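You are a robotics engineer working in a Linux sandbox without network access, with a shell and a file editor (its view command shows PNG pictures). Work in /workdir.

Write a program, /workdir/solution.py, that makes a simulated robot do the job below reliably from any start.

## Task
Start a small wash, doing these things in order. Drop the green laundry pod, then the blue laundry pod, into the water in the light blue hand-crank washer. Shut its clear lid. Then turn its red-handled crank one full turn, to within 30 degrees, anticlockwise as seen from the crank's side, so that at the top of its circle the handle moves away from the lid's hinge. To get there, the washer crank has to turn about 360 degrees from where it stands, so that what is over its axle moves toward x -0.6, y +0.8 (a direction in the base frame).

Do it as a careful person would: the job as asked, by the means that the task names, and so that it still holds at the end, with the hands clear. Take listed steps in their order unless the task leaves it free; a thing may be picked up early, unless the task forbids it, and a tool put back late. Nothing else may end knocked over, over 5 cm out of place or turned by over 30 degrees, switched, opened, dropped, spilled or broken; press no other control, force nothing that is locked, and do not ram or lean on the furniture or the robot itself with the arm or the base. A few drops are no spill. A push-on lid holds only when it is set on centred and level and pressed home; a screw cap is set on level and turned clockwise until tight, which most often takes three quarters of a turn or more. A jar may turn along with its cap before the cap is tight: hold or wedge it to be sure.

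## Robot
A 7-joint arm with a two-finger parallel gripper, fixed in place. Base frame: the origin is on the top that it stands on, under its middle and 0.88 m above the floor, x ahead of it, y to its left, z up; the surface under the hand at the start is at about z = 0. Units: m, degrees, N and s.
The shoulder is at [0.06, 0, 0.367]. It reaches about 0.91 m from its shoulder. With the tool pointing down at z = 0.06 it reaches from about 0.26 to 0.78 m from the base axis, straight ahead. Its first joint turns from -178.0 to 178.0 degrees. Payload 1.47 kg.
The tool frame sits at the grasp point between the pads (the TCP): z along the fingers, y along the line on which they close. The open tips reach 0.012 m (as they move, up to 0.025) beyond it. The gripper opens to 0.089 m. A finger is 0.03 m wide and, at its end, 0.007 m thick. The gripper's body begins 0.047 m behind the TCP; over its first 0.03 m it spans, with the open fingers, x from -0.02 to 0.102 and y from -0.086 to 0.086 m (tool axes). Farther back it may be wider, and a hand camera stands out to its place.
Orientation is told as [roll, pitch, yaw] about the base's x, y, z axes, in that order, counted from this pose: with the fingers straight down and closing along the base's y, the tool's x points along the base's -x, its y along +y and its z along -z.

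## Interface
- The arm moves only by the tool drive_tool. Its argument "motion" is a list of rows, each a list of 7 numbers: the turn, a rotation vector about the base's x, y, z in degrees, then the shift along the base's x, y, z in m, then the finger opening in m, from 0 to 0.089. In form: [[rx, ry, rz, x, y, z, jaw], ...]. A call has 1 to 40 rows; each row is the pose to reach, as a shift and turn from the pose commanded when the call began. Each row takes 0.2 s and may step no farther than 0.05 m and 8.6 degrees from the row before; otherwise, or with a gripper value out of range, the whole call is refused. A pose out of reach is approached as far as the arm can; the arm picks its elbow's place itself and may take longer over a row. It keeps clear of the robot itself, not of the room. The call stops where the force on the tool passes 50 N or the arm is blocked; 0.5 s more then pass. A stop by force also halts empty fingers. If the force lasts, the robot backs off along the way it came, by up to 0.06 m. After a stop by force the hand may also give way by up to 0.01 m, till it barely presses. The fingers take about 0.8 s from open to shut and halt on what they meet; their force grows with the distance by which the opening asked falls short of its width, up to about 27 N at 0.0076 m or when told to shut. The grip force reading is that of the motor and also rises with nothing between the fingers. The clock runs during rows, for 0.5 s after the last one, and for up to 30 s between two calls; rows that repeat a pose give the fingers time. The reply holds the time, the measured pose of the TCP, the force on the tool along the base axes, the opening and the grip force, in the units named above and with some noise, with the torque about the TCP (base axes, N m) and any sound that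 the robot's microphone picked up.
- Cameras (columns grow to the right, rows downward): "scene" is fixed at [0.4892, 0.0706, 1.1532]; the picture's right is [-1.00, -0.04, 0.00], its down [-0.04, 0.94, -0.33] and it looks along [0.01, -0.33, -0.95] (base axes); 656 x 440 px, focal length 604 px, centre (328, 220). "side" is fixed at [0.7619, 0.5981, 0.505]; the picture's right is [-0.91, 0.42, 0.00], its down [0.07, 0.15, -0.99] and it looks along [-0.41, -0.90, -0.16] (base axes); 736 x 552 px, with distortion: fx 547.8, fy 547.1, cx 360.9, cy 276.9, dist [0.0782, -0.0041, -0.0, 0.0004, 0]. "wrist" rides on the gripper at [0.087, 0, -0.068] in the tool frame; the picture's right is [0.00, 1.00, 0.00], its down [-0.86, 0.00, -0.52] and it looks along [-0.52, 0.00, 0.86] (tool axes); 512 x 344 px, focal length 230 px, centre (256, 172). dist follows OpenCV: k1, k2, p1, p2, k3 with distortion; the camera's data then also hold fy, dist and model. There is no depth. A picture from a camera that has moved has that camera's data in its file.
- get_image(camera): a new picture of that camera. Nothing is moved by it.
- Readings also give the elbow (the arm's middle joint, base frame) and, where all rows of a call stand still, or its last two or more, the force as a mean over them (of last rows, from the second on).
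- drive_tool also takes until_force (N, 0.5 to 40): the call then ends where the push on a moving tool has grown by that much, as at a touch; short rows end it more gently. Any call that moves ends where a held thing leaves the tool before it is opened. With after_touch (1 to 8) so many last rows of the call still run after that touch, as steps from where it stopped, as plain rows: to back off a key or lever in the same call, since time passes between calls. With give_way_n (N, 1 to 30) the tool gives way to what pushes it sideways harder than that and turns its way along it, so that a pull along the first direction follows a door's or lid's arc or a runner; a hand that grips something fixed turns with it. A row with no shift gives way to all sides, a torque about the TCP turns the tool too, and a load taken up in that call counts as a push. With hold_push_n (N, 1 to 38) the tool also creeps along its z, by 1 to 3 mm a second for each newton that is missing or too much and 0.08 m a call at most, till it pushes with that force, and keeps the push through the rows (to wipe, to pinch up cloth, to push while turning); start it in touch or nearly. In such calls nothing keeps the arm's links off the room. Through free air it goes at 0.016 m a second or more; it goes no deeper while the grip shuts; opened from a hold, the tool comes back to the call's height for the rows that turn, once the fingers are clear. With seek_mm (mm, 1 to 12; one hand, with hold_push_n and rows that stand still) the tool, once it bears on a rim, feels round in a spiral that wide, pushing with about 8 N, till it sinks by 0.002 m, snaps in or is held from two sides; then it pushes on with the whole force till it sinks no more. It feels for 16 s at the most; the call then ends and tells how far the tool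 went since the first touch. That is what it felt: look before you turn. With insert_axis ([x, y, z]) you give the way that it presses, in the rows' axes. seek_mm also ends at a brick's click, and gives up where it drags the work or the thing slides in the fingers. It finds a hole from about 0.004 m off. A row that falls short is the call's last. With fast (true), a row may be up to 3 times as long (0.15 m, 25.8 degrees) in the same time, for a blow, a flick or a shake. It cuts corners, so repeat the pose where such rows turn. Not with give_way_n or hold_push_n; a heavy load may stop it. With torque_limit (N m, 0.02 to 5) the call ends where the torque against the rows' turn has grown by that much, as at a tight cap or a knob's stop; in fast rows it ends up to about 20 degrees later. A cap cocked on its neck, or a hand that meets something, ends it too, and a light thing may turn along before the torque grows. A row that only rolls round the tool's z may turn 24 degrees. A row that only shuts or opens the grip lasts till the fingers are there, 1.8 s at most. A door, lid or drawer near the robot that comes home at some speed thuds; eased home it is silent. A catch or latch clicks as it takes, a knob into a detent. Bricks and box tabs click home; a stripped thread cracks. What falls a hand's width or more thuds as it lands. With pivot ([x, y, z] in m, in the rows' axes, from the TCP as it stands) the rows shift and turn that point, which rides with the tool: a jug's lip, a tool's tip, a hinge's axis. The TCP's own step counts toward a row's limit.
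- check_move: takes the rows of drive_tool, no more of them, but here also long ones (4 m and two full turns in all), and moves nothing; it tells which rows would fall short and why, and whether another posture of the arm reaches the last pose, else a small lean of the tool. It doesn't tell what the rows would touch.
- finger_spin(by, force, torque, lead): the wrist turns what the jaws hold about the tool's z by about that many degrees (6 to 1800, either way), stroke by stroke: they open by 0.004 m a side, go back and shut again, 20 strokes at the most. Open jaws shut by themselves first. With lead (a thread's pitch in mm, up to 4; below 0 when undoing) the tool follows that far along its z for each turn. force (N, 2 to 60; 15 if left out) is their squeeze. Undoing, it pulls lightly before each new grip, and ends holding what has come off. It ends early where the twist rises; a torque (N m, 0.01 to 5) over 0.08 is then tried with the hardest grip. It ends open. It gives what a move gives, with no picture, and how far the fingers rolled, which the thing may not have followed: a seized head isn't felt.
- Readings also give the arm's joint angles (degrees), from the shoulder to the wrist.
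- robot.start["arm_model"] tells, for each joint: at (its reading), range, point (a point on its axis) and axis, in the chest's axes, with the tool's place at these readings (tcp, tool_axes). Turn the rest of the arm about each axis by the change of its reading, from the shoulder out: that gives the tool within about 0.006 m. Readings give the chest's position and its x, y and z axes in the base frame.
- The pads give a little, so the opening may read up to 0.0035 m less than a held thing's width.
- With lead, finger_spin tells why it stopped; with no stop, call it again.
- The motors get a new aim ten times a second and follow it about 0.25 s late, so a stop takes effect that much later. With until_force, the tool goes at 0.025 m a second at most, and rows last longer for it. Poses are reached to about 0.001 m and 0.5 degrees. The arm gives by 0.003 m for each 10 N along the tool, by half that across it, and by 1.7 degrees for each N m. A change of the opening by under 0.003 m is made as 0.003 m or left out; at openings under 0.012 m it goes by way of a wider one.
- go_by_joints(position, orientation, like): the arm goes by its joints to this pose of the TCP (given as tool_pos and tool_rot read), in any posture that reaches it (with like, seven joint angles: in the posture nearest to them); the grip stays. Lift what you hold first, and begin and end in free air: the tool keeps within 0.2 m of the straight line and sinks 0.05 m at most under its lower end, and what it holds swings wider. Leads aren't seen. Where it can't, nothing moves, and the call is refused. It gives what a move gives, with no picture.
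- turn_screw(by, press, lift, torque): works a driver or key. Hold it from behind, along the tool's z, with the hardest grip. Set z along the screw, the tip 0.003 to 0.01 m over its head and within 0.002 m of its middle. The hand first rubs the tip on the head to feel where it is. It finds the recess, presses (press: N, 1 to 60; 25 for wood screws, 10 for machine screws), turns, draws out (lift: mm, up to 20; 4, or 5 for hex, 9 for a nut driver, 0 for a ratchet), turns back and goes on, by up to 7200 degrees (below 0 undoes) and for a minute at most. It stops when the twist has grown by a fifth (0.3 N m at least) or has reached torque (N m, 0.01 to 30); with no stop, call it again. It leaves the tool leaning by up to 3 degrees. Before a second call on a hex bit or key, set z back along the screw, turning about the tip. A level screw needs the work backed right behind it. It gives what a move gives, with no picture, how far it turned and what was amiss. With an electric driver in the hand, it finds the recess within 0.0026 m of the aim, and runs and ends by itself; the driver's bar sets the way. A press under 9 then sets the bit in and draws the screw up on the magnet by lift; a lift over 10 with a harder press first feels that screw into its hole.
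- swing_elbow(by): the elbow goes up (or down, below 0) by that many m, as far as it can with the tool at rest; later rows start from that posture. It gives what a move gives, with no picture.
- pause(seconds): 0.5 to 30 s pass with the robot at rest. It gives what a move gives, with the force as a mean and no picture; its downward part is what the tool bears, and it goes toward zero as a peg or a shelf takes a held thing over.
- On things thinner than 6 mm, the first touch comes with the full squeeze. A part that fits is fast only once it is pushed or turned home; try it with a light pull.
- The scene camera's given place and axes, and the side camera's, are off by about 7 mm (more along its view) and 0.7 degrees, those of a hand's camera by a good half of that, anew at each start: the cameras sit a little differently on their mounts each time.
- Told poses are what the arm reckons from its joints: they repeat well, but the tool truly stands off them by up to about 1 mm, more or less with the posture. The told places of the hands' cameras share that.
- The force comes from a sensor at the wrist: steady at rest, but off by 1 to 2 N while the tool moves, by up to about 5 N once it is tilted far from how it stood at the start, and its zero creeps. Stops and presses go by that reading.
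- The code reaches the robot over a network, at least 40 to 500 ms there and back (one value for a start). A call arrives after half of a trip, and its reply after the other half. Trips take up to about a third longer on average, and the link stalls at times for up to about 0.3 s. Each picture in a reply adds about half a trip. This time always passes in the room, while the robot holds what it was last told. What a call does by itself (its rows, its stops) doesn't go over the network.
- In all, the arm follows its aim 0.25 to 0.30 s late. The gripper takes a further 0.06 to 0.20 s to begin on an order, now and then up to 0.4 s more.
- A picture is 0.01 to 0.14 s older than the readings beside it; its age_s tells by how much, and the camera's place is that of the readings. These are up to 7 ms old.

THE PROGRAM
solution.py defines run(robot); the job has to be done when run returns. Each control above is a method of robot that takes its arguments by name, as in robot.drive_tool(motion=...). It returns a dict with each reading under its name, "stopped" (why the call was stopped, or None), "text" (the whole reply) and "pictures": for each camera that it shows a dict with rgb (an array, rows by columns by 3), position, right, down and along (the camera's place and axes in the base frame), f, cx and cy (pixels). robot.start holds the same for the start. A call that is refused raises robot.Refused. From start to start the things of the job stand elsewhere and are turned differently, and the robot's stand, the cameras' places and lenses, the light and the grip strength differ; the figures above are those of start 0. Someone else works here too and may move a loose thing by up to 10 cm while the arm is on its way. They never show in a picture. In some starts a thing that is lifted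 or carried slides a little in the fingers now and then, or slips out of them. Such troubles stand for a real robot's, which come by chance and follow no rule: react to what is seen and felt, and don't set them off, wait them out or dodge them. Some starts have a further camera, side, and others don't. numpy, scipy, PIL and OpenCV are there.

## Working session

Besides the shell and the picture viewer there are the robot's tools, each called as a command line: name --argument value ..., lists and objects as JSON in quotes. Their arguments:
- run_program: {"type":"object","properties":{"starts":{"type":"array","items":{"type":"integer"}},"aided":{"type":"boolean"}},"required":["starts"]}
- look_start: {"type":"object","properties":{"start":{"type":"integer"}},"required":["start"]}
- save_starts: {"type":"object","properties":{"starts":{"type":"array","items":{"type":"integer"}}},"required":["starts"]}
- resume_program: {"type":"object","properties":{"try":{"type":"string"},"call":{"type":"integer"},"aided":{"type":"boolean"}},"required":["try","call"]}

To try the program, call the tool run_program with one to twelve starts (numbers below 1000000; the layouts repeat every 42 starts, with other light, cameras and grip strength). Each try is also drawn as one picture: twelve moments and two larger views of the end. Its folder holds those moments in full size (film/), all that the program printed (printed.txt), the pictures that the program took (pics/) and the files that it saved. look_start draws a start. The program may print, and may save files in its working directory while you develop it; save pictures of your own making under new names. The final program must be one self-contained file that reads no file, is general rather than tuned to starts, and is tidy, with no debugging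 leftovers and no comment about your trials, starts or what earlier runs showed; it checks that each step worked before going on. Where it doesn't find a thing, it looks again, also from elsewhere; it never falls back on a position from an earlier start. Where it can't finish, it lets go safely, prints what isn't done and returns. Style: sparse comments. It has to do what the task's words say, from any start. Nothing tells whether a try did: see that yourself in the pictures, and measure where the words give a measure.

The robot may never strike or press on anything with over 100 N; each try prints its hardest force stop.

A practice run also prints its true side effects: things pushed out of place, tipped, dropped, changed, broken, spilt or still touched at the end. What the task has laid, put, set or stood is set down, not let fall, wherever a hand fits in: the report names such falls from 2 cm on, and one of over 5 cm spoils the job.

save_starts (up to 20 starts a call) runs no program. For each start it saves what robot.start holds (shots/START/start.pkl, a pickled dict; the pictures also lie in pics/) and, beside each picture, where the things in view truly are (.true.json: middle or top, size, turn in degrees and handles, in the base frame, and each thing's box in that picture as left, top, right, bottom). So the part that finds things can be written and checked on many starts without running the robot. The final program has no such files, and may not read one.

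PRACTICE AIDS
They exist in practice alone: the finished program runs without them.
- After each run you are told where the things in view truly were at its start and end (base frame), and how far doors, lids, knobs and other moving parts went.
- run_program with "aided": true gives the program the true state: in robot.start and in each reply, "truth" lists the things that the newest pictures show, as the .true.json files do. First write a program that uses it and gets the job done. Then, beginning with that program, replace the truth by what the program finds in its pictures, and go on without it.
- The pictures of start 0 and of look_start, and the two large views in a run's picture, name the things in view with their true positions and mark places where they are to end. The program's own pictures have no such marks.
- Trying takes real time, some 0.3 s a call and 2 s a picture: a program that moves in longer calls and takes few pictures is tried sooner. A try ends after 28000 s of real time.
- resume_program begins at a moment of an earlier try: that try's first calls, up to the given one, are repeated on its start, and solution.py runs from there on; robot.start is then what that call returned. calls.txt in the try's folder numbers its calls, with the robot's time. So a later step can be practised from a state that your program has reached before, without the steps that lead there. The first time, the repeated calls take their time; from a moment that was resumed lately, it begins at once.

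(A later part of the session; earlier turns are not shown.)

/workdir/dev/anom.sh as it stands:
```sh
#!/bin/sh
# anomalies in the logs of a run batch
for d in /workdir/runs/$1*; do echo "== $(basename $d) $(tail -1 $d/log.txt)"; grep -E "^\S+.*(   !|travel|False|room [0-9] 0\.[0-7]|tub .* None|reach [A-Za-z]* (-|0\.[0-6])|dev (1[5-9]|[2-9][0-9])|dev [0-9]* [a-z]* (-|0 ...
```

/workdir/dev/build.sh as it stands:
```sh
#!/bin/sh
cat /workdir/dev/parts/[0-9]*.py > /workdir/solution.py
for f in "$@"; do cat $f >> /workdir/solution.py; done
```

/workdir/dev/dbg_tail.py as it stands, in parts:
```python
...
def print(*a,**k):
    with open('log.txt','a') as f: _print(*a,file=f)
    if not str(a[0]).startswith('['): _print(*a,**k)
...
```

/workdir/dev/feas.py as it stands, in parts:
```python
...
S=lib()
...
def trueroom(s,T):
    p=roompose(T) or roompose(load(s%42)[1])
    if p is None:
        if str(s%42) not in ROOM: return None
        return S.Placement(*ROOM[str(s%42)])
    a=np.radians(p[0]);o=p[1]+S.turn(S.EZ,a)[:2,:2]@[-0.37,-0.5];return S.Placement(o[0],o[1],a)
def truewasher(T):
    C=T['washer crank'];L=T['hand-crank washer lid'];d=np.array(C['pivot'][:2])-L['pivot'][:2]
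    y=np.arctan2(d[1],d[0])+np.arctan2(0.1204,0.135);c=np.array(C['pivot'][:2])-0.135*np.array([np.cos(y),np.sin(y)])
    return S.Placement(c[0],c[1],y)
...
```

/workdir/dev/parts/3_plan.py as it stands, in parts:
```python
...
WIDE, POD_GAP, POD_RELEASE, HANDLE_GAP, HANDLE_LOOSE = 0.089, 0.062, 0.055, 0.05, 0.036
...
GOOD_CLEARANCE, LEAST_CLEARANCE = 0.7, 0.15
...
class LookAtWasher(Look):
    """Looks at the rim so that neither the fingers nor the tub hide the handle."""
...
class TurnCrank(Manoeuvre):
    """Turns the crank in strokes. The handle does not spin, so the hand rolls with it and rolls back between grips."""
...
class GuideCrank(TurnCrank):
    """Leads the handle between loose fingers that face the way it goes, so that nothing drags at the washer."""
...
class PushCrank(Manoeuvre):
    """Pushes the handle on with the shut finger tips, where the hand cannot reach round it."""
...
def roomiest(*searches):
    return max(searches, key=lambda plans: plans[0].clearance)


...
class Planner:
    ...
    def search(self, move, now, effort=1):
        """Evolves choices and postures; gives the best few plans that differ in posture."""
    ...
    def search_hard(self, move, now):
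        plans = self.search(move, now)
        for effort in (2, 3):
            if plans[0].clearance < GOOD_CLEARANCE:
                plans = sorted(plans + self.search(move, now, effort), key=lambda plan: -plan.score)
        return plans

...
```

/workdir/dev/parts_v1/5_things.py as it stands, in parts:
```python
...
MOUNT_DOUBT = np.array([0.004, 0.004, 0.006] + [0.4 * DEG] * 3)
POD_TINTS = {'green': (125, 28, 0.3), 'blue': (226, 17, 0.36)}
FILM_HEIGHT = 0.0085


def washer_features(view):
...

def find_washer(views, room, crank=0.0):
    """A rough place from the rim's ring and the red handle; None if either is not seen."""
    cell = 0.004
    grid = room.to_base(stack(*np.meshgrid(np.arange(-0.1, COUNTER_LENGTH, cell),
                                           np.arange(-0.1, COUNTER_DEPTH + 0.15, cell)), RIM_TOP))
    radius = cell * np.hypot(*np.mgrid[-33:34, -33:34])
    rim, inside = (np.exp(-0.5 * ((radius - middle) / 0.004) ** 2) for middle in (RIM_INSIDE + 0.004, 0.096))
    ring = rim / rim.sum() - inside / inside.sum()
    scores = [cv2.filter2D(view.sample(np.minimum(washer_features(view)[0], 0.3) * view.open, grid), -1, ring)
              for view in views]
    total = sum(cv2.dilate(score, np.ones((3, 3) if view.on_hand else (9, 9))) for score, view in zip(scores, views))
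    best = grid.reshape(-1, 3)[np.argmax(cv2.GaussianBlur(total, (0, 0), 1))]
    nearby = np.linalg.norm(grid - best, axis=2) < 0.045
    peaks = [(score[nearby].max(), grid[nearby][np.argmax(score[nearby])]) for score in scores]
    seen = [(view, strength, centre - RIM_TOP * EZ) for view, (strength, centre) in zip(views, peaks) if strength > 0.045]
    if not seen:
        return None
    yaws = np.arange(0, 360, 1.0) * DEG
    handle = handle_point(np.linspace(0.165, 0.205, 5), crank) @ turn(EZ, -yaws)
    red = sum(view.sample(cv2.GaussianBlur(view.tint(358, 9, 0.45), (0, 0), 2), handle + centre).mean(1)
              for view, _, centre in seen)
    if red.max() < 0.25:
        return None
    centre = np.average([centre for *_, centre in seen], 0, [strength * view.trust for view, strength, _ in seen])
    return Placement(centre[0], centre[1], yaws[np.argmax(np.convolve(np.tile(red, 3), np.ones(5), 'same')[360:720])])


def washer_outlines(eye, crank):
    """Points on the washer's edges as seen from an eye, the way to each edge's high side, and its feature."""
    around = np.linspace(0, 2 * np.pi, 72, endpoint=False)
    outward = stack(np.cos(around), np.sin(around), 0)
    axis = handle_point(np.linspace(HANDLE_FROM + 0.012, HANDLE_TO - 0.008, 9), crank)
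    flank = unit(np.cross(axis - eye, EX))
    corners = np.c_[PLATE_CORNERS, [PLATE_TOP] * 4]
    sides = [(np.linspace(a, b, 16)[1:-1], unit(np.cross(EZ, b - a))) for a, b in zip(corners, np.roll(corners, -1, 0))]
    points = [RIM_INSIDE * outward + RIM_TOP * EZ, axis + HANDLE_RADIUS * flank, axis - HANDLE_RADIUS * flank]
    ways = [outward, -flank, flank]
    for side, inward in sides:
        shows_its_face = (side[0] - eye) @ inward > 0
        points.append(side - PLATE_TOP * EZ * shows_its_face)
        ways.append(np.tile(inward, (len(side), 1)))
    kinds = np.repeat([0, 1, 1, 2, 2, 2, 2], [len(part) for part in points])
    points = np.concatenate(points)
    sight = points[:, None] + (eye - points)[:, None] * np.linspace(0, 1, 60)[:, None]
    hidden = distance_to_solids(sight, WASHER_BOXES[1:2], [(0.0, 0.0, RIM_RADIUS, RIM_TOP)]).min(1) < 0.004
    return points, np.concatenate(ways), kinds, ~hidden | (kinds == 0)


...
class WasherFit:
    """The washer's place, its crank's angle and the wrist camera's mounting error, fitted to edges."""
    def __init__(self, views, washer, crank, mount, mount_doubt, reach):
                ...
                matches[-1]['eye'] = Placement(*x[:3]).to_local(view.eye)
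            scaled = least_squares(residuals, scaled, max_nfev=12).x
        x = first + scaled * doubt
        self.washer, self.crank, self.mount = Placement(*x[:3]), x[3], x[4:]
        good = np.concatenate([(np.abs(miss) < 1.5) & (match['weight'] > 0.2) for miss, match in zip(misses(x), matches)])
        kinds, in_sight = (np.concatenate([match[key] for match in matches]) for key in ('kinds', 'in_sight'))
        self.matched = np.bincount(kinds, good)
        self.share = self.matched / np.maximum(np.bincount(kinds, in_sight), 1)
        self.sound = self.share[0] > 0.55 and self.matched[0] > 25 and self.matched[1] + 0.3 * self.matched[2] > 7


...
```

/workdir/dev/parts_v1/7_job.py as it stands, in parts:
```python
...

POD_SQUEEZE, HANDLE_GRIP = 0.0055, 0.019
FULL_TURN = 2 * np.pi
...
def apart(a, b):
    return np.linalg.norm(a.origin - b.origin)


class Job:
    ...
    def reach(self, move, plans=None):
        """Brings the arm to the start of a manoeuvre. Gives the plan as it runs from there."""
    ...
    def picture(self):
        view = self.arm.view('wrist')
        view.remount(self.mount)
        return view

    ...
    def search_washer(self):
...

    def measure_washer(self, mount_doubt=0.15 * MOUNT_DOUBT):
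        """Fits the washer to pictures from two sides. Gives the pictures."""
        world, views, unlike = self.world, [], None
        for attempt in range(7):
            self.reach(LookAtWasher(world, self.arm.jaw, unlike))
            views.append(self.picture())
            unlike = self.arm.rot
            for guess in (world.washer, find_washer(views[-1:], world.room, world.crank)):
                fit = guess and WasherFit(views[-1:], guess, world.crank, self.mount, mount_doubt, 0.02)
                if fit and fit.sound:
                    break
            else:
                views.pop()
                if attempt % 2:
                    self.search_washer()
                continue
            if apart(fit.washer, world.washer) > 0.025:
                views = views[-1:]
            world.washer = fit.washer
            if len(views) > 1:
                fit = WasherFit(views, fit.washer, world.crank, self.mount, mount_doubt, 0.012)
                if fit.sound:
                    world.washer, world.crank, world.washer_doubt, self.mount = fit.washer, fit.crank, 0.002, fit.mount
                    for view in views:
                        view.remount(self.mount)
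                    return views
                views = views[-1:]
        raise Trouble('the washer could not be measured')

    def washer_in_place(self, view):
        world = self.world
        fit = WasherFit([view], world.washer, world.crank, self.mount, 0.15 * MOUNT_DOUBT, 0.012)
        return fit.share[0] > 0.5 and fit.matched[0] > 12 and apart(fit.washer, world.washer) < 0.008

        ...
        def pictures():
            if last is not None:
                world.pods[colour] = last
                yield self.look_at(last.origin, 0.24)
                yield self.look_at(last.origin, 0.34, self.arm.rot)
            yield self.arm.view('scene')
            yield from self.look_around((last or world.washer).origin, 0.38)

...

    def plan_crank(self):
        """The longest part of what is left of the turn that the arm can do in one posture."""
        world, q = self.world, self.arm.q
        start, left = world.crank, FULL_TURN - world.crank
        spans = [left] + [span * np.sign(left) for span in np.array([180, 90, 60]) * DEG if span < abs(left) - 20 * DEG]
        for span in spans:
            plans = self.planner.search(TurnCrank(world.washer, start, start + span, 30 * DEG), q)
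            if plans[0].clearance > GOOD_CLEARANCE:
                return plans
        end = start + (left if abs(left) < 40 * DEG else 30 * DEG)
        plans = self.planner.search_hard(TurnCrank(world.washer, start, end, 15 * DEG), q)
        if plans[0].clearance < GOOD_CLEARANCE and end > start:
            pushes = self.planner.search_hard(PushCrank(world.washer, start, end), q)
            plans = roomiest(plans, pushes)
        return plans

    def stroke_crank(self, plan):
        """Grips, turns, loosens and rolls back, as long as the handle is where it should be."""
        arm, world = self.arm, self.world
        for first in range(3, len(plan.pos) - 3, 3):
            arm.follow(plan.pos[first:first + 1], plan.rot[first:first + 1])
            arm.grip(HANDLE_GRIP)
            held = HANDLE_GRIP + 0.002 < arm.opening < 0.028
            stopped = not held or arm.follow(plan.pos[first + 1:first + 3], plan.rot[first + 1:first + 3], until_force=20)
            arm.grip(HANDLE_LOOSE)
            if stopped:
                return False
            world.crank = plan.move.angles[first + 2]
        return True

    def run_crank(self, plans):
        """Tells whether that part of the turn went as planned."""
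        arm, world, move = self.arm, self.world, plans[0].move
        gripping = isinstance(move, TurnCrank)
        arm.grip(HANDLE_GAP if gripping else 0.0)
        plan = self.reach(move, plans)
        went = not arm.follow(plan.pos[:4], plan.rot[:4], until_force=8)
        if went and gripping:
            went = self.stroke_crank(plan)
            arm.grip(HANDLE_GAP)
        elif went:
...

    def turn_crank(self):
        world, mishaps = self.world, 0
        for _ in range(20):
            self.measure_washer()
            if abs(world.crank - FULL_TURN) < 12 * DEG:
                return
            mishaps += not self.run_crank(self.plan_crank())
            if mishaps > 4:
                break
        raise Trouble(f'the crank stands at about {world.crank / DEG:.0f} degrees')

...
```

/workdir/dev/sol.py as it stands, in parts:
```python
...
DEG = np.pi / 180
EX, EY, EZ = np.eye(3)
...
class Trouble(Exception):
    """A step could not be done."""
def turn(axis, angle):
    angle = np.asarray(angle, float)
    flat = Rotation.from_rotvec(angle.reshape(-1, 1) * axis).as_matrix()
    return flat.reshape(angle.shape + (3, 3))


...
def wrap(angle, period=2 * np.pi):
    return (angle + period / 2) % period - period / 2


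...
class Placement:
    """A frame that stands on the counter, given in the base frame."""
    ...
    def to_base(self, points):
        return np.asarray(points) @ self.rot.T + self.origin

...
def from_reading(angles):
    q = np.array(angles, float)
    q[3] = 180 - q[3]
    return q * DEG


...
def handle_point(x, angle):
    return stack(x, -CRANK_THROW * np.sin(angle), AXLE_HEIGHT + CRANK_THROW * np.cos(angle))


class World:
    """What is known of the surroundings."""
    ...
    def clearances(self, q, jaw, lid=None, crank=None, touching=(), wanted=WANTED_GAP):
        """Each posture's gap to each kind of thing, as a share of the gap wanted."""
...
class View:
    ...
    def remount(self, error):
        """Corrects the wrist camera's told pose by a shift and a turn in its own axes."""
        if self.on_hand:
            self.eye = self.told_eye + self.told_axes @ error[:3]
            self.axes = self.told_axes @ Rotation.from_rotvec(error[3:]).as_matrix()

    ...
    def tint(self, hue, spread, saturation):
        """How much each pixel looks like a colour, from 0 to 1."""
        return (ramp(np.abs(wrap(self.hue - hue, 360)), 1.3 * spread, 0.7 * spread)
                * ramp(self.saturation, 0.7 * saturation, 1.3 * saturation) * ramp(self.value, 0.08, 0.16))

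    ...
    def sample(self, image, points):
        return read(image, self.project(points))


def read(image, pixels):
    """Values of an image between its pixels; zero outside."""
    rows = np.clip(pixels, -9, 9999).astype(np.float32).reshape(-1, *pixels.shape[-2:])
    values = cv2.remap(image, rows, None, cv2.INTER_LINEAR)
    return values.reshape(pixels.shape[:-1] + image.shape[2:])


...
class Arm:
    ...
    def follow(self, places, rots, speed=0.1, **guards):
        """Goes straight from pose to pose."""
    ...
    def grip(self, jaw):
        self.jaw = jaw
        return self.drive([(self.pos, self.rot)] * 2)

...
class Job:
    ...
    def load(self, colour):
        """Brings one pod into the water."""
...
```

```bash
cd /workdir/dev; cp -r parts parts_v2; python3 - <<'E'
import re
p='parts/5_things.py';s=open(p).read()
old=s[s.index("    yaws = np.arange(0, 360, 1.0) * DEG"):s.index("def washer_outlines")]
new='''    handle = handle_point(HANDLE_MIDDLE, crank) @ turn(EZ, -CIRCLE)
    yaw = reddest(sum(redness(view, handle + centre) for view, _, centre in seen))
    centre = np.average([centre for *_, centre in seen], 0, [strength * view.trust for view, strength, _ in seen])
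    return None if yaw is None else Placement(centre[0], centre[1], yaw)


def find_crank(view, washer, expected):
    """The crank's rough angle, which may lag far behind what is expected."""
    angle = reddest(redness(view, washer.to_base(handle_point(HANDLE_MIDDLE, CIRCLE[:, None]))))
    return expected if angle is None else expected - 90 * DEG + wrap(angle - expected + 90 * DEG)


'''
s=s.replace(old,new)
s=s.replace('''def find_washer(views''','''def redness(view, rows):
    return view.sample(cv2.GaussianBlur(view.tint(358, 9, 0.45), (0, 0), 2), rows).mean(1)


def reddest(red):
    """The angle round the circle at which the handle shows, or None."""
    return CIRCLE[np.argmax(np.convolve(np.tile(red, 3), np.ones(5), 'same')[360:720])] if red.max() > 0.25 else None


def find_washer(views''')
s=s.replace("FILM_HEIGHT = 0.0085\n","FILM_HEIGHT = 0.0085\nCIRCLE, HANDLE_MIDDLE = np.arange(360) * DEG, np.linspace(0.165, 0.205, 5)\n")
s=s.replace("self.sound = self.share[0] > 0.55 and self.matched[0] > 25 and self.matched[1] + 0.3 * self.matched[2] > 7",
 "rim, handle, plate = self.matched\n        self.sound = self.share[0] > 0.55 and rim > 25 and handle > 4.5 * len(views) and handle + 0.3 * plate > 7")
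open(p,'w').write(s)

p='parts/7_job.py';s=open(p).read()
old=s[s.index("    def measure_washer"):s.index("    def washer_in_place")]
new='''    def fit_washer(self, view, mount_doubt):
        """Tries the washer as it is believed to stand, then with its crank elsewhere, then moved."""
        world = self.world

        def guesses():
            yield world.washer, world.crank
            yield world.washer, find_crank(view, world.washer, world.crank)
            yield find_washer([view], world.room, world.crank), world.crank

        fits = (WasherFit([view], washer, crank, self.mount, mount_doubt, 0.02) for washer, crank in guesses() if washer)
        return next((fit for fit in fits if fit.sound), None)

    def measure_washer(self, mount_doubt=0.15 * MOUNT_DOUBT):
        """Fits the washer to pictures from two sides. Gives the pictures."""
        world, views, unlike = self.world, [], None
        for attempt in range(7):
            self.reach(LookAtWasher(world, self.arm.jaw, unlike))
            view, unlike = self.picture(), self.arm.rot
            fit = self.fit_washer(view, mount_doubt)
            if fit is None:
                if attempt % 2:
                    self.search_washer()
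                continue
            views = views[-1:] + [view] if apart(fit.washer, world.washer) < 0.025 else [view]
            world.washer = fit.washer
            if len(views) > 1:
                fit = WasherFit(views, fit.washer, fit.crank, self.mount, mount_doubt, 0.012)
                if fit.sound:
                    world.washer, world.crank, world.washer_doubt, self.mount = fit.washer, fit.crank, 0.002, fit.mount
                    for view in views:
                        view.remount(self.mount)
                    return views
        raise Trouble('the washer could not be measured')

'''
s=s.replace(old,new)
old=s[s.index("    def plan_crank"):s.index("    def turn_crank")]
new='''    def plan_crank(self):
        """The next part of the turn: as long as one posture allows, and without a grip if that can be."""
        world, q = self.world, self.arm.q
        start = world.crank

        def ends(*spans):
            return sorted({FULL_TURN if FULL_TURN - start < (span + 20) * DEG else start + span * DEG for span in spans})[::-1]

        for kind, spans, least_score in ((GuideCrank, (180, 120, 90, 60), -0.2), (TurnCrank, (120, 90, 60), -np.inf)):
            for end in ends(*spans):
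                plans = self.planner.search(kind(world.washer, start, end), q)
                if plans[0].clearance > GOOD_CLEARANCE and plans[0].score > least_score:
                    return plans
        end, = ends(30)
        plans = self.planner.search_hard(TurnCrank(world.washer, start, end, 15 * DEG), q)
        if plans[0].clearance < GOOD_CLEARANCE and end > start:
            plans = roomiest(plans, self.planner.search_hard(PushCrank(world.washer, start, end), q))
        return plans

    def stroke_crank(self, places, rots, gripping):
        """Rolls the loose fingers back, then takes the handle on. Tells whether that went well."""
        arm = self.arm
        if not gripping:
            return not arm.follow(places, rots, until_force=9)
        arm.follow(places[:1], rots[:1])
        arm.grip(HANDLE_GRIP)
        went = HANDLE_GRIP + 0.002 < arm.opening < 0.028 and not arm.follow(places[1:], rots[1:], until_force=20)
        arm.grip(HANDLE_LOOSE)
        return went

    def run_crank(self, plans):
        """Tells whether that part of the turn went as planned."""
        arm, world, move = self.arm, self.world, plans[0].move
        pushing, guiding = isinstance(move, PushCrank), isinstance(move, GuideCrank)
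        arm.grip(0.0 if pushing else HANDLE_GAP)
        plan = self.reach(move, plans)
        went = not arm.follow(plan.pos[:4], plan.rot[:4], until_force=8)
        if went and pushing:
            went = not arm.follow(plan.pos[4:-3], plan.rot[4:-3], until_force=12)
            world.crank = move.end if went else (move.start + move.end) / 2
        elif went:
            if guiding:
                arm.grip(HANDLE_CAGE)
            for first in range(3, len(plan.pos) - 3, 3):
                went = self.stroke_crank(plan.pos[first:first + 3], plan.rot[first:first + 3], not guiding)
                if not went:
                    break
                world.crank = move.angles[first + 2]
            arm.grip(HANDLE_GAP)
        if went:
            arm.follow(plan.pos[-3:], plan.rot[-3:])
        else:
            arm.follow([arm.pos - 0.07 * arm.rot[:, 2]], [arm.rot], until_force=8)
        return went

'''
s=s.replace(old,new)
s=s.replace("POD_SQUEEZE, HANDLE_GRIP = 0.0055, 0.019","POD_SQUEEZE, HANDLE_GRIP, HANDLE_CAGE = 0.0055, 0.019, 0.03")
open(p,'w').write(s)
E
./build.sh dbg_tail.py; cd ..; OMP_NUM_THREADS=1 python3 -c "import solution"; cat dev/t_wash.py | head -40
```

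```text
from feas import *
A=[];B=[];M=[]
for s in (list(map(int,sys.argv[1:])) or starts()):
    d,T=load(s);t0=time.time();V=views(d);R=trueroom(s,T);Wt=truewasher(T)
    W=S.find_washer(V,R)
    if W is None: print(s,'NONE');continue
    er=lambda W:np.r_[(W.origin-Wt.origin)[:2]*1000,np.degrees(S.wrap(W.yaw-Wt.yaw))]
    F=S.WasherFit(V[1:],W,0,np.zeros(6),S.MOUNT_DOUBT,.015);A.append(er(W));B.append(er(F.washer))
    if np.abs(A[-1]).max()>11 or np.abs(B[-1]).max()>11: print(s,er(W).round(),er(F.washer).round(),round(np.degrees(F.crank)),F.share.round(2),'%.1f'%(time.time()-t0))
    M.append([np.where(F.matches[0]['weight']>.4,F.misses[0]*np.linalg.norm(V[1].eye-Wt.origin-[0,0,.15])/.23,np.nan)][0])
print(np.std(A,0).round(1),np.std(B,0).round(1),np.mean(B,0).round(1))
M=np.array(M);print([np.nanmedian(M[:,a:b]).round(1) for a,b in zip([0,72,81,90,104,118,132],[72,81,90,104,118,132,146])])
```

```bash
cd /workdir/dev; python3 - <<'E'
p='parts/7_job.py';s=open(p).read()
s=s.replace("""            yield world.washer, find_crank(view, world.washer, world.crank)
""","""            if world.crank > 15 * DEG:
                yield world.washer, find_crank(view, world.washer, world.crank)
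""")
open(p,'w').write(s)
E
./build.sh dbg_tail.py; cd ..; OMP_NUM_THREADS=1 python3 -c "import solution"
```

```text
(no output)
```

run_program --starts '[472,498,463]'

```text
start 472: the program ran to its end; ended at 349 s after 181 calls; force stops 0; side effects: none; picture: runs/046_start472/film.png
truly, at the start (base frame, m): laundry pod middle [0.362, -0.062, 0.009], turned 49.0 degrees; hand-crank washer middle [0.647, 0.014, 0.109], turned -94.0 degrees; laundry pod middle [0.239, -0.071, 0.009], turned -40.0 degrees; hand-crank washer lid middle [0.728, 0.011, 0.333], turned to 74.7 degrees (shut 0.0, open 100.0); washer crank middle [0.627, -0.146, 0.201], turned to -0.0 degrees (shut 0.0, open 360.0)
truly, at the end (base frame, m): laundry pod middle [0.606, 0.084, 0.103], turned -153.0 degrees; hand-crank washer middle [0.647, 0.014, 0.109], turned -94.0 degrees; laundry pod middle [0.66, 0.084, 0.103], turned -132.0 degrees; hand-crank washer lid middle [0.637, 0.017, 0.218], turned to -0.0 degrees (shut 0.0, open 100.0); washer crank middle [0.627, -0.146, 0.201], turned to 359.4 degrees (shut 0.0, open 360.0); dryer sheet box middle [0.722, -0.305, 0.635], turned -179.0 degrees; colour sheet box middle [0.722, -0.37, 0.635], turned -178.0 degrees; salt block middle [0.864, -0.313, 0.62], turned -177.0 degrees
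truly, parts that move: hand-crank washer lid turns from 0 (shut) to 100 (open) degrees: 74.7 at the start, -0 to 74.7 on the way, -0 at the end; washer crank turns from 0 (shut) to 360 (open) degrees: -0 at the start, -0.3 to 359.4 on the way, 359.4 at the end; detergent dispenser pump slides from 0 (shut) to 14 (open) mm: -0 at the start, -0 to -0 on the way, -0 at the end; top centre laundry drawer slides from 0 (shut) to 420 (open) mm: 0 at the start, 0 to 0 on the way, 0 at the end; middle centre laundry drawer slides from 0 (shut) to 420 (open) mm: 0 at the start, 0 to 0 on the way, 0 at the end; spin dryer power switch turns from 0 (shut) to 12 (open) degrees: -0 at the start, -0 to -0 on the way, -0 at the end; spin dryer lid turns from 0 (shut) to 100 (open) degrees: -0 at the start, -0 to -0 on the way, -0 at the end; spin dryer drum turns from 0 (shut) to 360 (open) degrees: -0 at the start, -0 to -0 on the way, -0 at the end
Done: drop in the green pod
Done: drop in the blue pod
Done: shut the lid
Done: turn the crank

start 498: the program ran to its end; ended at 452 s after 191 calls; force stops 0; side effects: none; picture: runs/046_start498/film.png
truly, at the start (base frame, m): laundry pod middle [-0.025, -0.145, 0.009], turned 20.0 degrees; hand-crank washer middle [0.557, -0.051, 0.109], turned -94.0 degrees; laundry pod middle [0.266, -0.096, 0.009], turned -167.0 degrees; hand-crank washer lid middle [0.638, -0.054, 0.333], turned to 74.7 degrees (shut 0.0, open 100.0); washer crank middle [0.538, -0.211, 0.201], turned to -0.0 degrees (shut 0.0, open 360.0)
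truly, at the end (base frame, m): laundry pod middle [0.481, -0.073, 0.103], turned 99.0 degrees; hand-crank washer middle [0.558, -0.052, 0.109], turned -93.0 degrees; laundry pod middle [0.529, -0.055, 0.103], turned -32.0 degrees; hand-crank washer lid middle [0.548, -0.049, 0.218], turned to -0.0 degrees (shut 0.0, open 100.0); washer crank middle [0.542, -0.212, 0.201], turned to 359.1 degrees (shut 0.0, open 360.0); dryer sheet box middle [0.722, -0.305, 0.635], turned -179.0 degrees; colour sheet box middle [0.722, -0.37, 0.635], turned -178.0 degrees
truly, parts that move: hand-crank washer lid turns from 0 (shut) to 100 (open) degrees: 74.7 at the start, -0 to 74.7 on the way, -0 at the end; washer crank turns from 0 (shut) to 360 (open) degrees: -0 at the start, -0.1 to 359.1 on the way, 359.1 at the end; top centre laundry drawer slides from 0 (shut) to 420 (open) mm: 0 at the start, 0 to 0 on the way, 0 at the end; detergent dispenser pump slides from 0 (shut) to 14 (open) mm: -0 at the start, -0 to -0 on the way, -0 at the end; spin dryer lid turns from 0 (shut) to 100 (open) degrees: -0 at the start, -0 to -0 on the way, -0 at the end; spin dryer power switch turns from 0 (shut) to 12 (open) degrees: -0 at the start, -0 to -0 on the way, -0 at the end; spin dryer drum turns from 0 (shut) to 360 (open) degrees: -0 at the start, -0 to -0 on the way, -0 at the end
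Done: drop in the green pod
Done: drop in the blue pod
Done: shut the lid
Done: turn the crank

start 463: the program ran to its end; ended at 290 s after 145 calls; force stops 0; side effects: none; picture: runs/046_start463/film.png
truly, at the start (base frame, m): laundry pod middle [0.217, -0.027, 0.009], turned 61.0 degrees; hand-crank washer middle [0.665, -0.023, 0.109], turned 150.0 degrees; laundry pod middle [0.367, -0.144, 0.009], turned 82.0 degrees; hand-crank washer lid middle [0.627, -0.094, 0.333], turned to 74.7 degrees (shut 0.0, open 100.0); washer crank middle [0.531, 0.066, 0.201], turned to -0.0 degrees (shut 0.0, open 360.0)
truly, at the end (base frame, m): laundry pod middle [0.651, 0.03, 0.103], turned -43.0 degrees; hand-crank washer middle [0.665, -0.023, 0.109], turned 150.0 degrees; laundry pod middle [0.729, 0.032, 0.103], turned 128.0 degrees; hand-crank washer lid middle [0.672, -0.015, 0.218], turned to -0.0 degrees (shut 0.0, open 100.0); washer crank middle [0.531, 0.065, 0.201], turned to 358.7 degrees (shut 0.0, open 360.0)
truly, parts that move: hand-crank washer lid turns from 0 (shut) to 100 (open) degrees: 74.7 at the start, -0 to 74.7 on the way, -0 at the end; washer crank turns from 0 (shut) to 360 (open) degrees: -0 at the start, -0 to 358.7 on the way, 358.7 at the end; detergent dispenser pump slides from 0 (shut) to 14 (open) mm: -0 at the start, -0 to -0 on the way, -0 at the end; top centre laundry drawer slides from 0 (shut) to 420 (open) mm: 0 at the start, 0 to 0 on the way, 0 at the end; right laundry drawer slides from 0 (shut) to 420 (open) mm: 0 at the start, 0 to 0 on the way, 0 at the end; spin dryer power switch turns from 0 (shut) to 12 (open) degrees: -0 at the start, -0 to -0 on the way, -0 at the end
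Done: drop in the green pod
Done: drop in the blue pod
Done: shut the lid
Done: turn the crank
```

```bash
cd /workdir; sh dev/anom.sh 046
```

```text
== 046_start463 Done: turn the crank
[  18   5] room 4 0.79 (-0.3781 -0.4894 -0.2)
[  18   6]   pods blue []
[  30   7]    go None [-25,-1,39,134,13,74,101] dev 16 self 2.23
[ 124  14]   fit 1 (0.6738 -0.0169 149.3) c 0.4 [54  0  0] [0.98 0.   0.  ] False 
[ 161  17]    ! None ['heard: click'] F [0.5, -0.1, 0.7] pos [0.6542, -0.0037, 0.4286]
[ 175  18]    ! stopped in row 4: touch [] F [-0.5, 0.3, 0.8] pos [0.6826, 0.0723, 0.2466]
[ 197  23] reach GuideCrank 1.24 [68,28,-6,146,-86,93,5] 0-180
[ 248  27] reach GuideCrank 1.30 [54,9,-25,147,-78,32,-50] 178-360
== 046_start472 Done: turn the crank
[  13   7]   pods green []
[  13   7]   pods blue []
[  42  10]   fit 1 (0.6383 0.0168 266.1) c 0.4 [42  0  0] [0.91 0.   0.  ] False 
[  64  11]    go None [-5,-1,6,162,-26,43,-23] dev 27 self 2.23
[  66  11]    go None [-5,-1,6,162,-26,43,-23] dev 27 self 2.23
[ 106  14]   fit 1 (0.6391 0.0162 265.4) c -0.1 [57  4  6] [0.95 1.   1.  ] False 
[ 127  17]    ! None ['heard: click'] F [1.4, 0.0, -0.2] pos [0.637, 0.0417, 0.428]
[ 145  17]    ! stopped in row 4: touch [] F [-0.7, 0.3, 0.3] pos [0.5562, 0.0628, 0.2464]
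[ 148  18]   fit 1 (0.6388 0.0168 265.3) c -0.7 [57  5  0] [0.95 1.   0.  ] False 
[ 158  19]   fit 1 (0.6388 0.0164 265.5) c -0.1 [53  5  3] [0.88 1.   1.  ] False 
[ 176  26] reach GuideCrank 0.89 [19,6,-40,126,44,30,37] -1-119
[ 224  36] reach GuideCrank 0.78 [-5,72,-34,34,18,112,69] 115-205
[ 271  47] reach GuideCrank 0.76 [-55,55,20,86,47,66,5] 203-293
[ 315  53] reach TurnCrank 1.32 [-13,32,7,87,-28,57,104] 292-360
== 046_start498 Done: turn the crank
[  19   7]   pods green []
[  19   7]   pods green []
[  19   7]   pods green []
[  19   7]   pods blue []
[  51  20] reach Pick 0.47 [-117,-12,-1,171,-3,36,153] 
[  76  21]   fit 1 (0.5481 -0.0485 266.6) c 0.6 [54  0  0] [0.9 0.  0. ] False 
[ 128  24]   fit 1 (0.5480 -0.0481 266.2) c 0.6 [56  0  2] [0.97 0.   1.  ] False 
[ 176  27]    ! None ['heard: click'] F [0.9, -0.4, 0.3] pos [0.5442, -0.0709, 0.4279]
[ 192  28]    ! stopped in row 3: touch [] F [-0.9, 0.0, 1.5] pos [0.4804, -0.0027, 0.2486]
[ 205  29]   fit 1 (0.5484 -0.0484 266.6) c 0.5 [52  5  0] [0.87 1.   0.  ] False 
[ 205  29]   fit 1 (0.5484 -0.0484 266.6) c 0.6 [52  5  0] [0.87 1.   0.  ] False 
[ 231  41] reach GuideCrank 1.15 [7,42,-33,72,-6,91,68] 0-60
[ 260  43]   fit 1 (0.5482 -0.0485 266.7) c 58.3 [60  5  3] [0.91 0.83 1.  ] False 
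[ 282  57] reach TurnCrank 1.16 [6,51,-39,68,2,100,58] 64-184
[ 356  66] reach GuideCrank 0.99 [-1,64,-54,67,49,96,43] 183-273
[ 406  74] reach TurnCrank 1.32 [-7,45,-10,68,-12,80,80] 275-360
```

```bash
cd /workdir/dev; cat > t_g2.py <<'E'
from feas import *
s=10
d,T=load(s);w=S.World();w.room=trueroom(s,T);w.washer=truewasher(T);w.washer_doubt=0.002;w.lid=(0,0)
P=S.Planner(w);q=S.from_reading([-55,55,20,86,47,66,5])
for a,b in [(292,360),(292,337),(292,322),(322,360),(270,330),(240,330),(205,325),(300,360),(115,235),(115,205),(0,120),(0,150)]:
    w.crank=a*S.DEG;m=S.GuideCrank(w.washer,a*S.DEG,b*S.DEG);t0=time.time()
    out=[P.search(m,q)[0] for _ in range(2)]+[P.search(m,q,2)[0]]
    p=out[-1];cl=w.clearances(p.postures,m.jaw,crank=m.angles[:,None],touching=m.touching);k=min(cl,key=lambda n:cl[n].min())
    print(a,b,[f'{p.clearance:.2f}/{p.score:.2f}' for p in out],k,'t%.0f'%(time.time()-t0),flush=True)
E
OMP_NUM_THREADS=1 python3 t_g2.py
```

```text
292 360 ['0.46/-0.80', '0.55/-0.54', '0.54/-0.55'] handle t10
292 337 ['1.02/0.59', '1.01/0.60', '1.01/0.60'] counter t10
292 322 ['0.94/0.59', '0.84/0.54', '1.04/0.63'] room t8
322 360 ['1.22/0.92', '1.24/1.01', '1.33/1.05'] handle t3
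270 330 ['1.04/0.68', '0.97/0.65', '1.07/0.71'] handle t9
240 330 ['1.01/0.64', '1.02/0.65', '0.89/0.60'] handle t13
205 325 ['0.72/0.27', '0.74/0.29', '0.84/0.45'] room t15
300 360 ['0.47/-0.93', '0.47/-0.78', '0.56/-0.54'] handle t7
115 235 ['0.40/-0.92', '-1.07/-10.15', '0.54/-0.57'] room t10
115 205 ['0.41/-1.23', '-0.71/-8.52', '0.84/0.05'] washer t9
0 120 ['0.80/-0.42', '0.95/-0.14', '0.99/-0.08'] handle t12
0 150 ['-0.96/-9.27', '-0.97/-9.43', '-0.72/-7.90'] counter t10
```

```bash
cd /workdir/dev; sed -i 's/(GuideCrank, (180, 120, 90, 60), -0.2)/(GuideCrank, (180, 120, 90, 60, 40), -0.2)/' parts/7_job.py; ./build.sh dbg_tail.py; head -30 feas.py; cat > t_seg.py <<'E'
from feas import *
import types
for s in eval(sys.argv[1]):
    d,T=load(s);w=S.World();w.room=trueroom(s,T);w.washer=truewasher(T);w.washer_doubt=0.002;w.lid=(0,0)
    J=types.SimpleNamespace(world=w,planner=S.Planner(w),arm=types.SimpleNamespace(q=S.from_reading(d['joint angles'])))
    out=[];t0=time.time()
    while w.crank<348*S.DEG:
        p=S.Job.plan_crank(J)[0];m=p.move
        out.append(f'{type(m).__name__[0]}{(m.end-m.start)/S.DEG:.0f}:{p.clearance:.1f}');J.arm.q=p.postures[-1]
        w.crank=m.end-(2*S.DEG if type(m).__name__[0]=='G' else 0)
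    print(s,' '.join(out),'t%.0f'%(time.time()-t0),flush=True)
E
(OMP_NUM_THREADS=1 timeout 560 python3 t_seg.py "[10,10,10,12,16,21,35,36]" > /tmp/a.txt 2>&1 &  OMP_NUM_THREADS=1 timeout 560 python3 t_seg.py "[0,5,7,9,13,14,18,23,24,25,26,29]" > /tmp/b.txt 2>&1; wait); cat /tmp/a.txt /tmp/b.txt
```

```text
import sys,time;sys.path.insert(0,'/workdir')
from common import *
import importlib.util
def lib():
    src=''.join(open(f).read() for f in sorted(glob.glob('/workdir/dev/parts/[0-9]*.py')))
    open('/workdir/dev/sol.py','w').write(src);import sol;return sol
S=lib()
ROOM=json.load(open('/workdir/dev/rooms.json')) if os.path.exists('/workdir/dev/rooms.json') else {}
def trueroom(s,T):
    p=roompose(T) or roompose(load(s%42)[1])
    if p is None:
        if str(s%42) not in ROOM: return None
        return S.Placement(*ROOM[str(s%42)])
    a=np.radians(p[0]);o=p[1]+S.turn(S.EZ,a)[:2,:2]@[-0.37,-0.5];return S.Placement(o[0],o[1],a)
def truewasher(T):
    C=T['washer crank'];L=T['hand-crank washer lid'];d=np.array(C['pivot'][:2])-L['pivot'][:2]
    y=np.arctan2(d[1],d[0])+np.arctan2(0.1204,0.135);c=np.array(C['pivot'][:2])-0.135*np.array([np.cos(y),np.sin(y)])
    return S.Placement(c[0],c[1],y)
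def views(d,cams=('scene','wrist')): return [S.View(d['pictures'][c],c=='wrist',S.from_reading(d['joint angles']),d['opening']) for c in cams]
def why(w,m,p):
    k=len(p.postures);st=m.state()
    if 'lid' in st: st['lid']=[np.broadcast_to(a,k)[:,None] for a in st['lid']]
    if 'crank' in st: st['crank']=st['crank'][:,None]
    c=w.clearances(p.postures,np.broadcast_to(m.jaw,k),touching=m.touching,**st)
    return {n:round(float(v.min()),2) for n,v in c.items() if v.min()<1}
if __name__=='__main__':
    for s in ([int(a) for a in sys.argv[1:]] or starts()):
        d,T=load(s);w=S.World();w.room=trueroom(s,T) or S.Placement(-.37,-.5,0);w.washer=truewasher(T);w.washer_doubt=0.002
        if s in (17,27,33) and trueroom(s,T) is None: continue
        w.pods={str(i):S.Placement(*p['centre'][:2],np.radians(p['yaw'])) for i,p in enumerate(T['pods'])}
10 G120:1.1 G90:1.3 G120:1.2 G36:1.3 t18
10 G120:1.1 G90:1.3 G120:1.2 G36:1.3 t18
10 G120:1.1 G90:1.3 G120:1.2 G36:1.3 t16
12 G60:0.9 T30:1.2 P30:1.6 P30:0.8 P30:0.3 T120:0.8 G62:1.2 t156
16 G60:0.8 T30:0.8 P30:1.2 P30:0.4 T30:0.4 T120:1.0 G62:1.3 t153
0 G120:0.8 G120:0.8 G40:0.8 T60:1.0 G26:0.7 t34
5 G90:1.3 T120:1.0 G120:0.8 G34:1.3 t25
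7 G40:1.1 G180:1.3 T120:1.2 G24:1.3 t27
9 G120:1.3 G90:1.1 G120:1.0 G36:0.8 t27
13 G90:1.2 G40:0.9 T120:1.2 G90:0.8 G26:1.2 t37
14 G60:1.3 G60:1.0 T120:1.2 G90:0.8 G36:1.2 t41
18 G40:0.9 G120:1.3 G40:1.3 T120:1.3 G46:1.3 t36
23 T120:1.3 G90:1.0 T120:1.2 G32:1.3 t29
24 T120:1.2 G90:1.3 T120:1.3 G32:1.3 t32
25 G60:1.1 G40:0.9 T90:0.8 T30:0.8 T90:0.8 G54:1.1 t65
26 G180:1.2 G182:1.0 t6
29 G120:1.3 G180:1.0 G64:0.9 t11
```

```bash
cd /workdir; grep -c "60, 40" solution.py
```

```text
1
```

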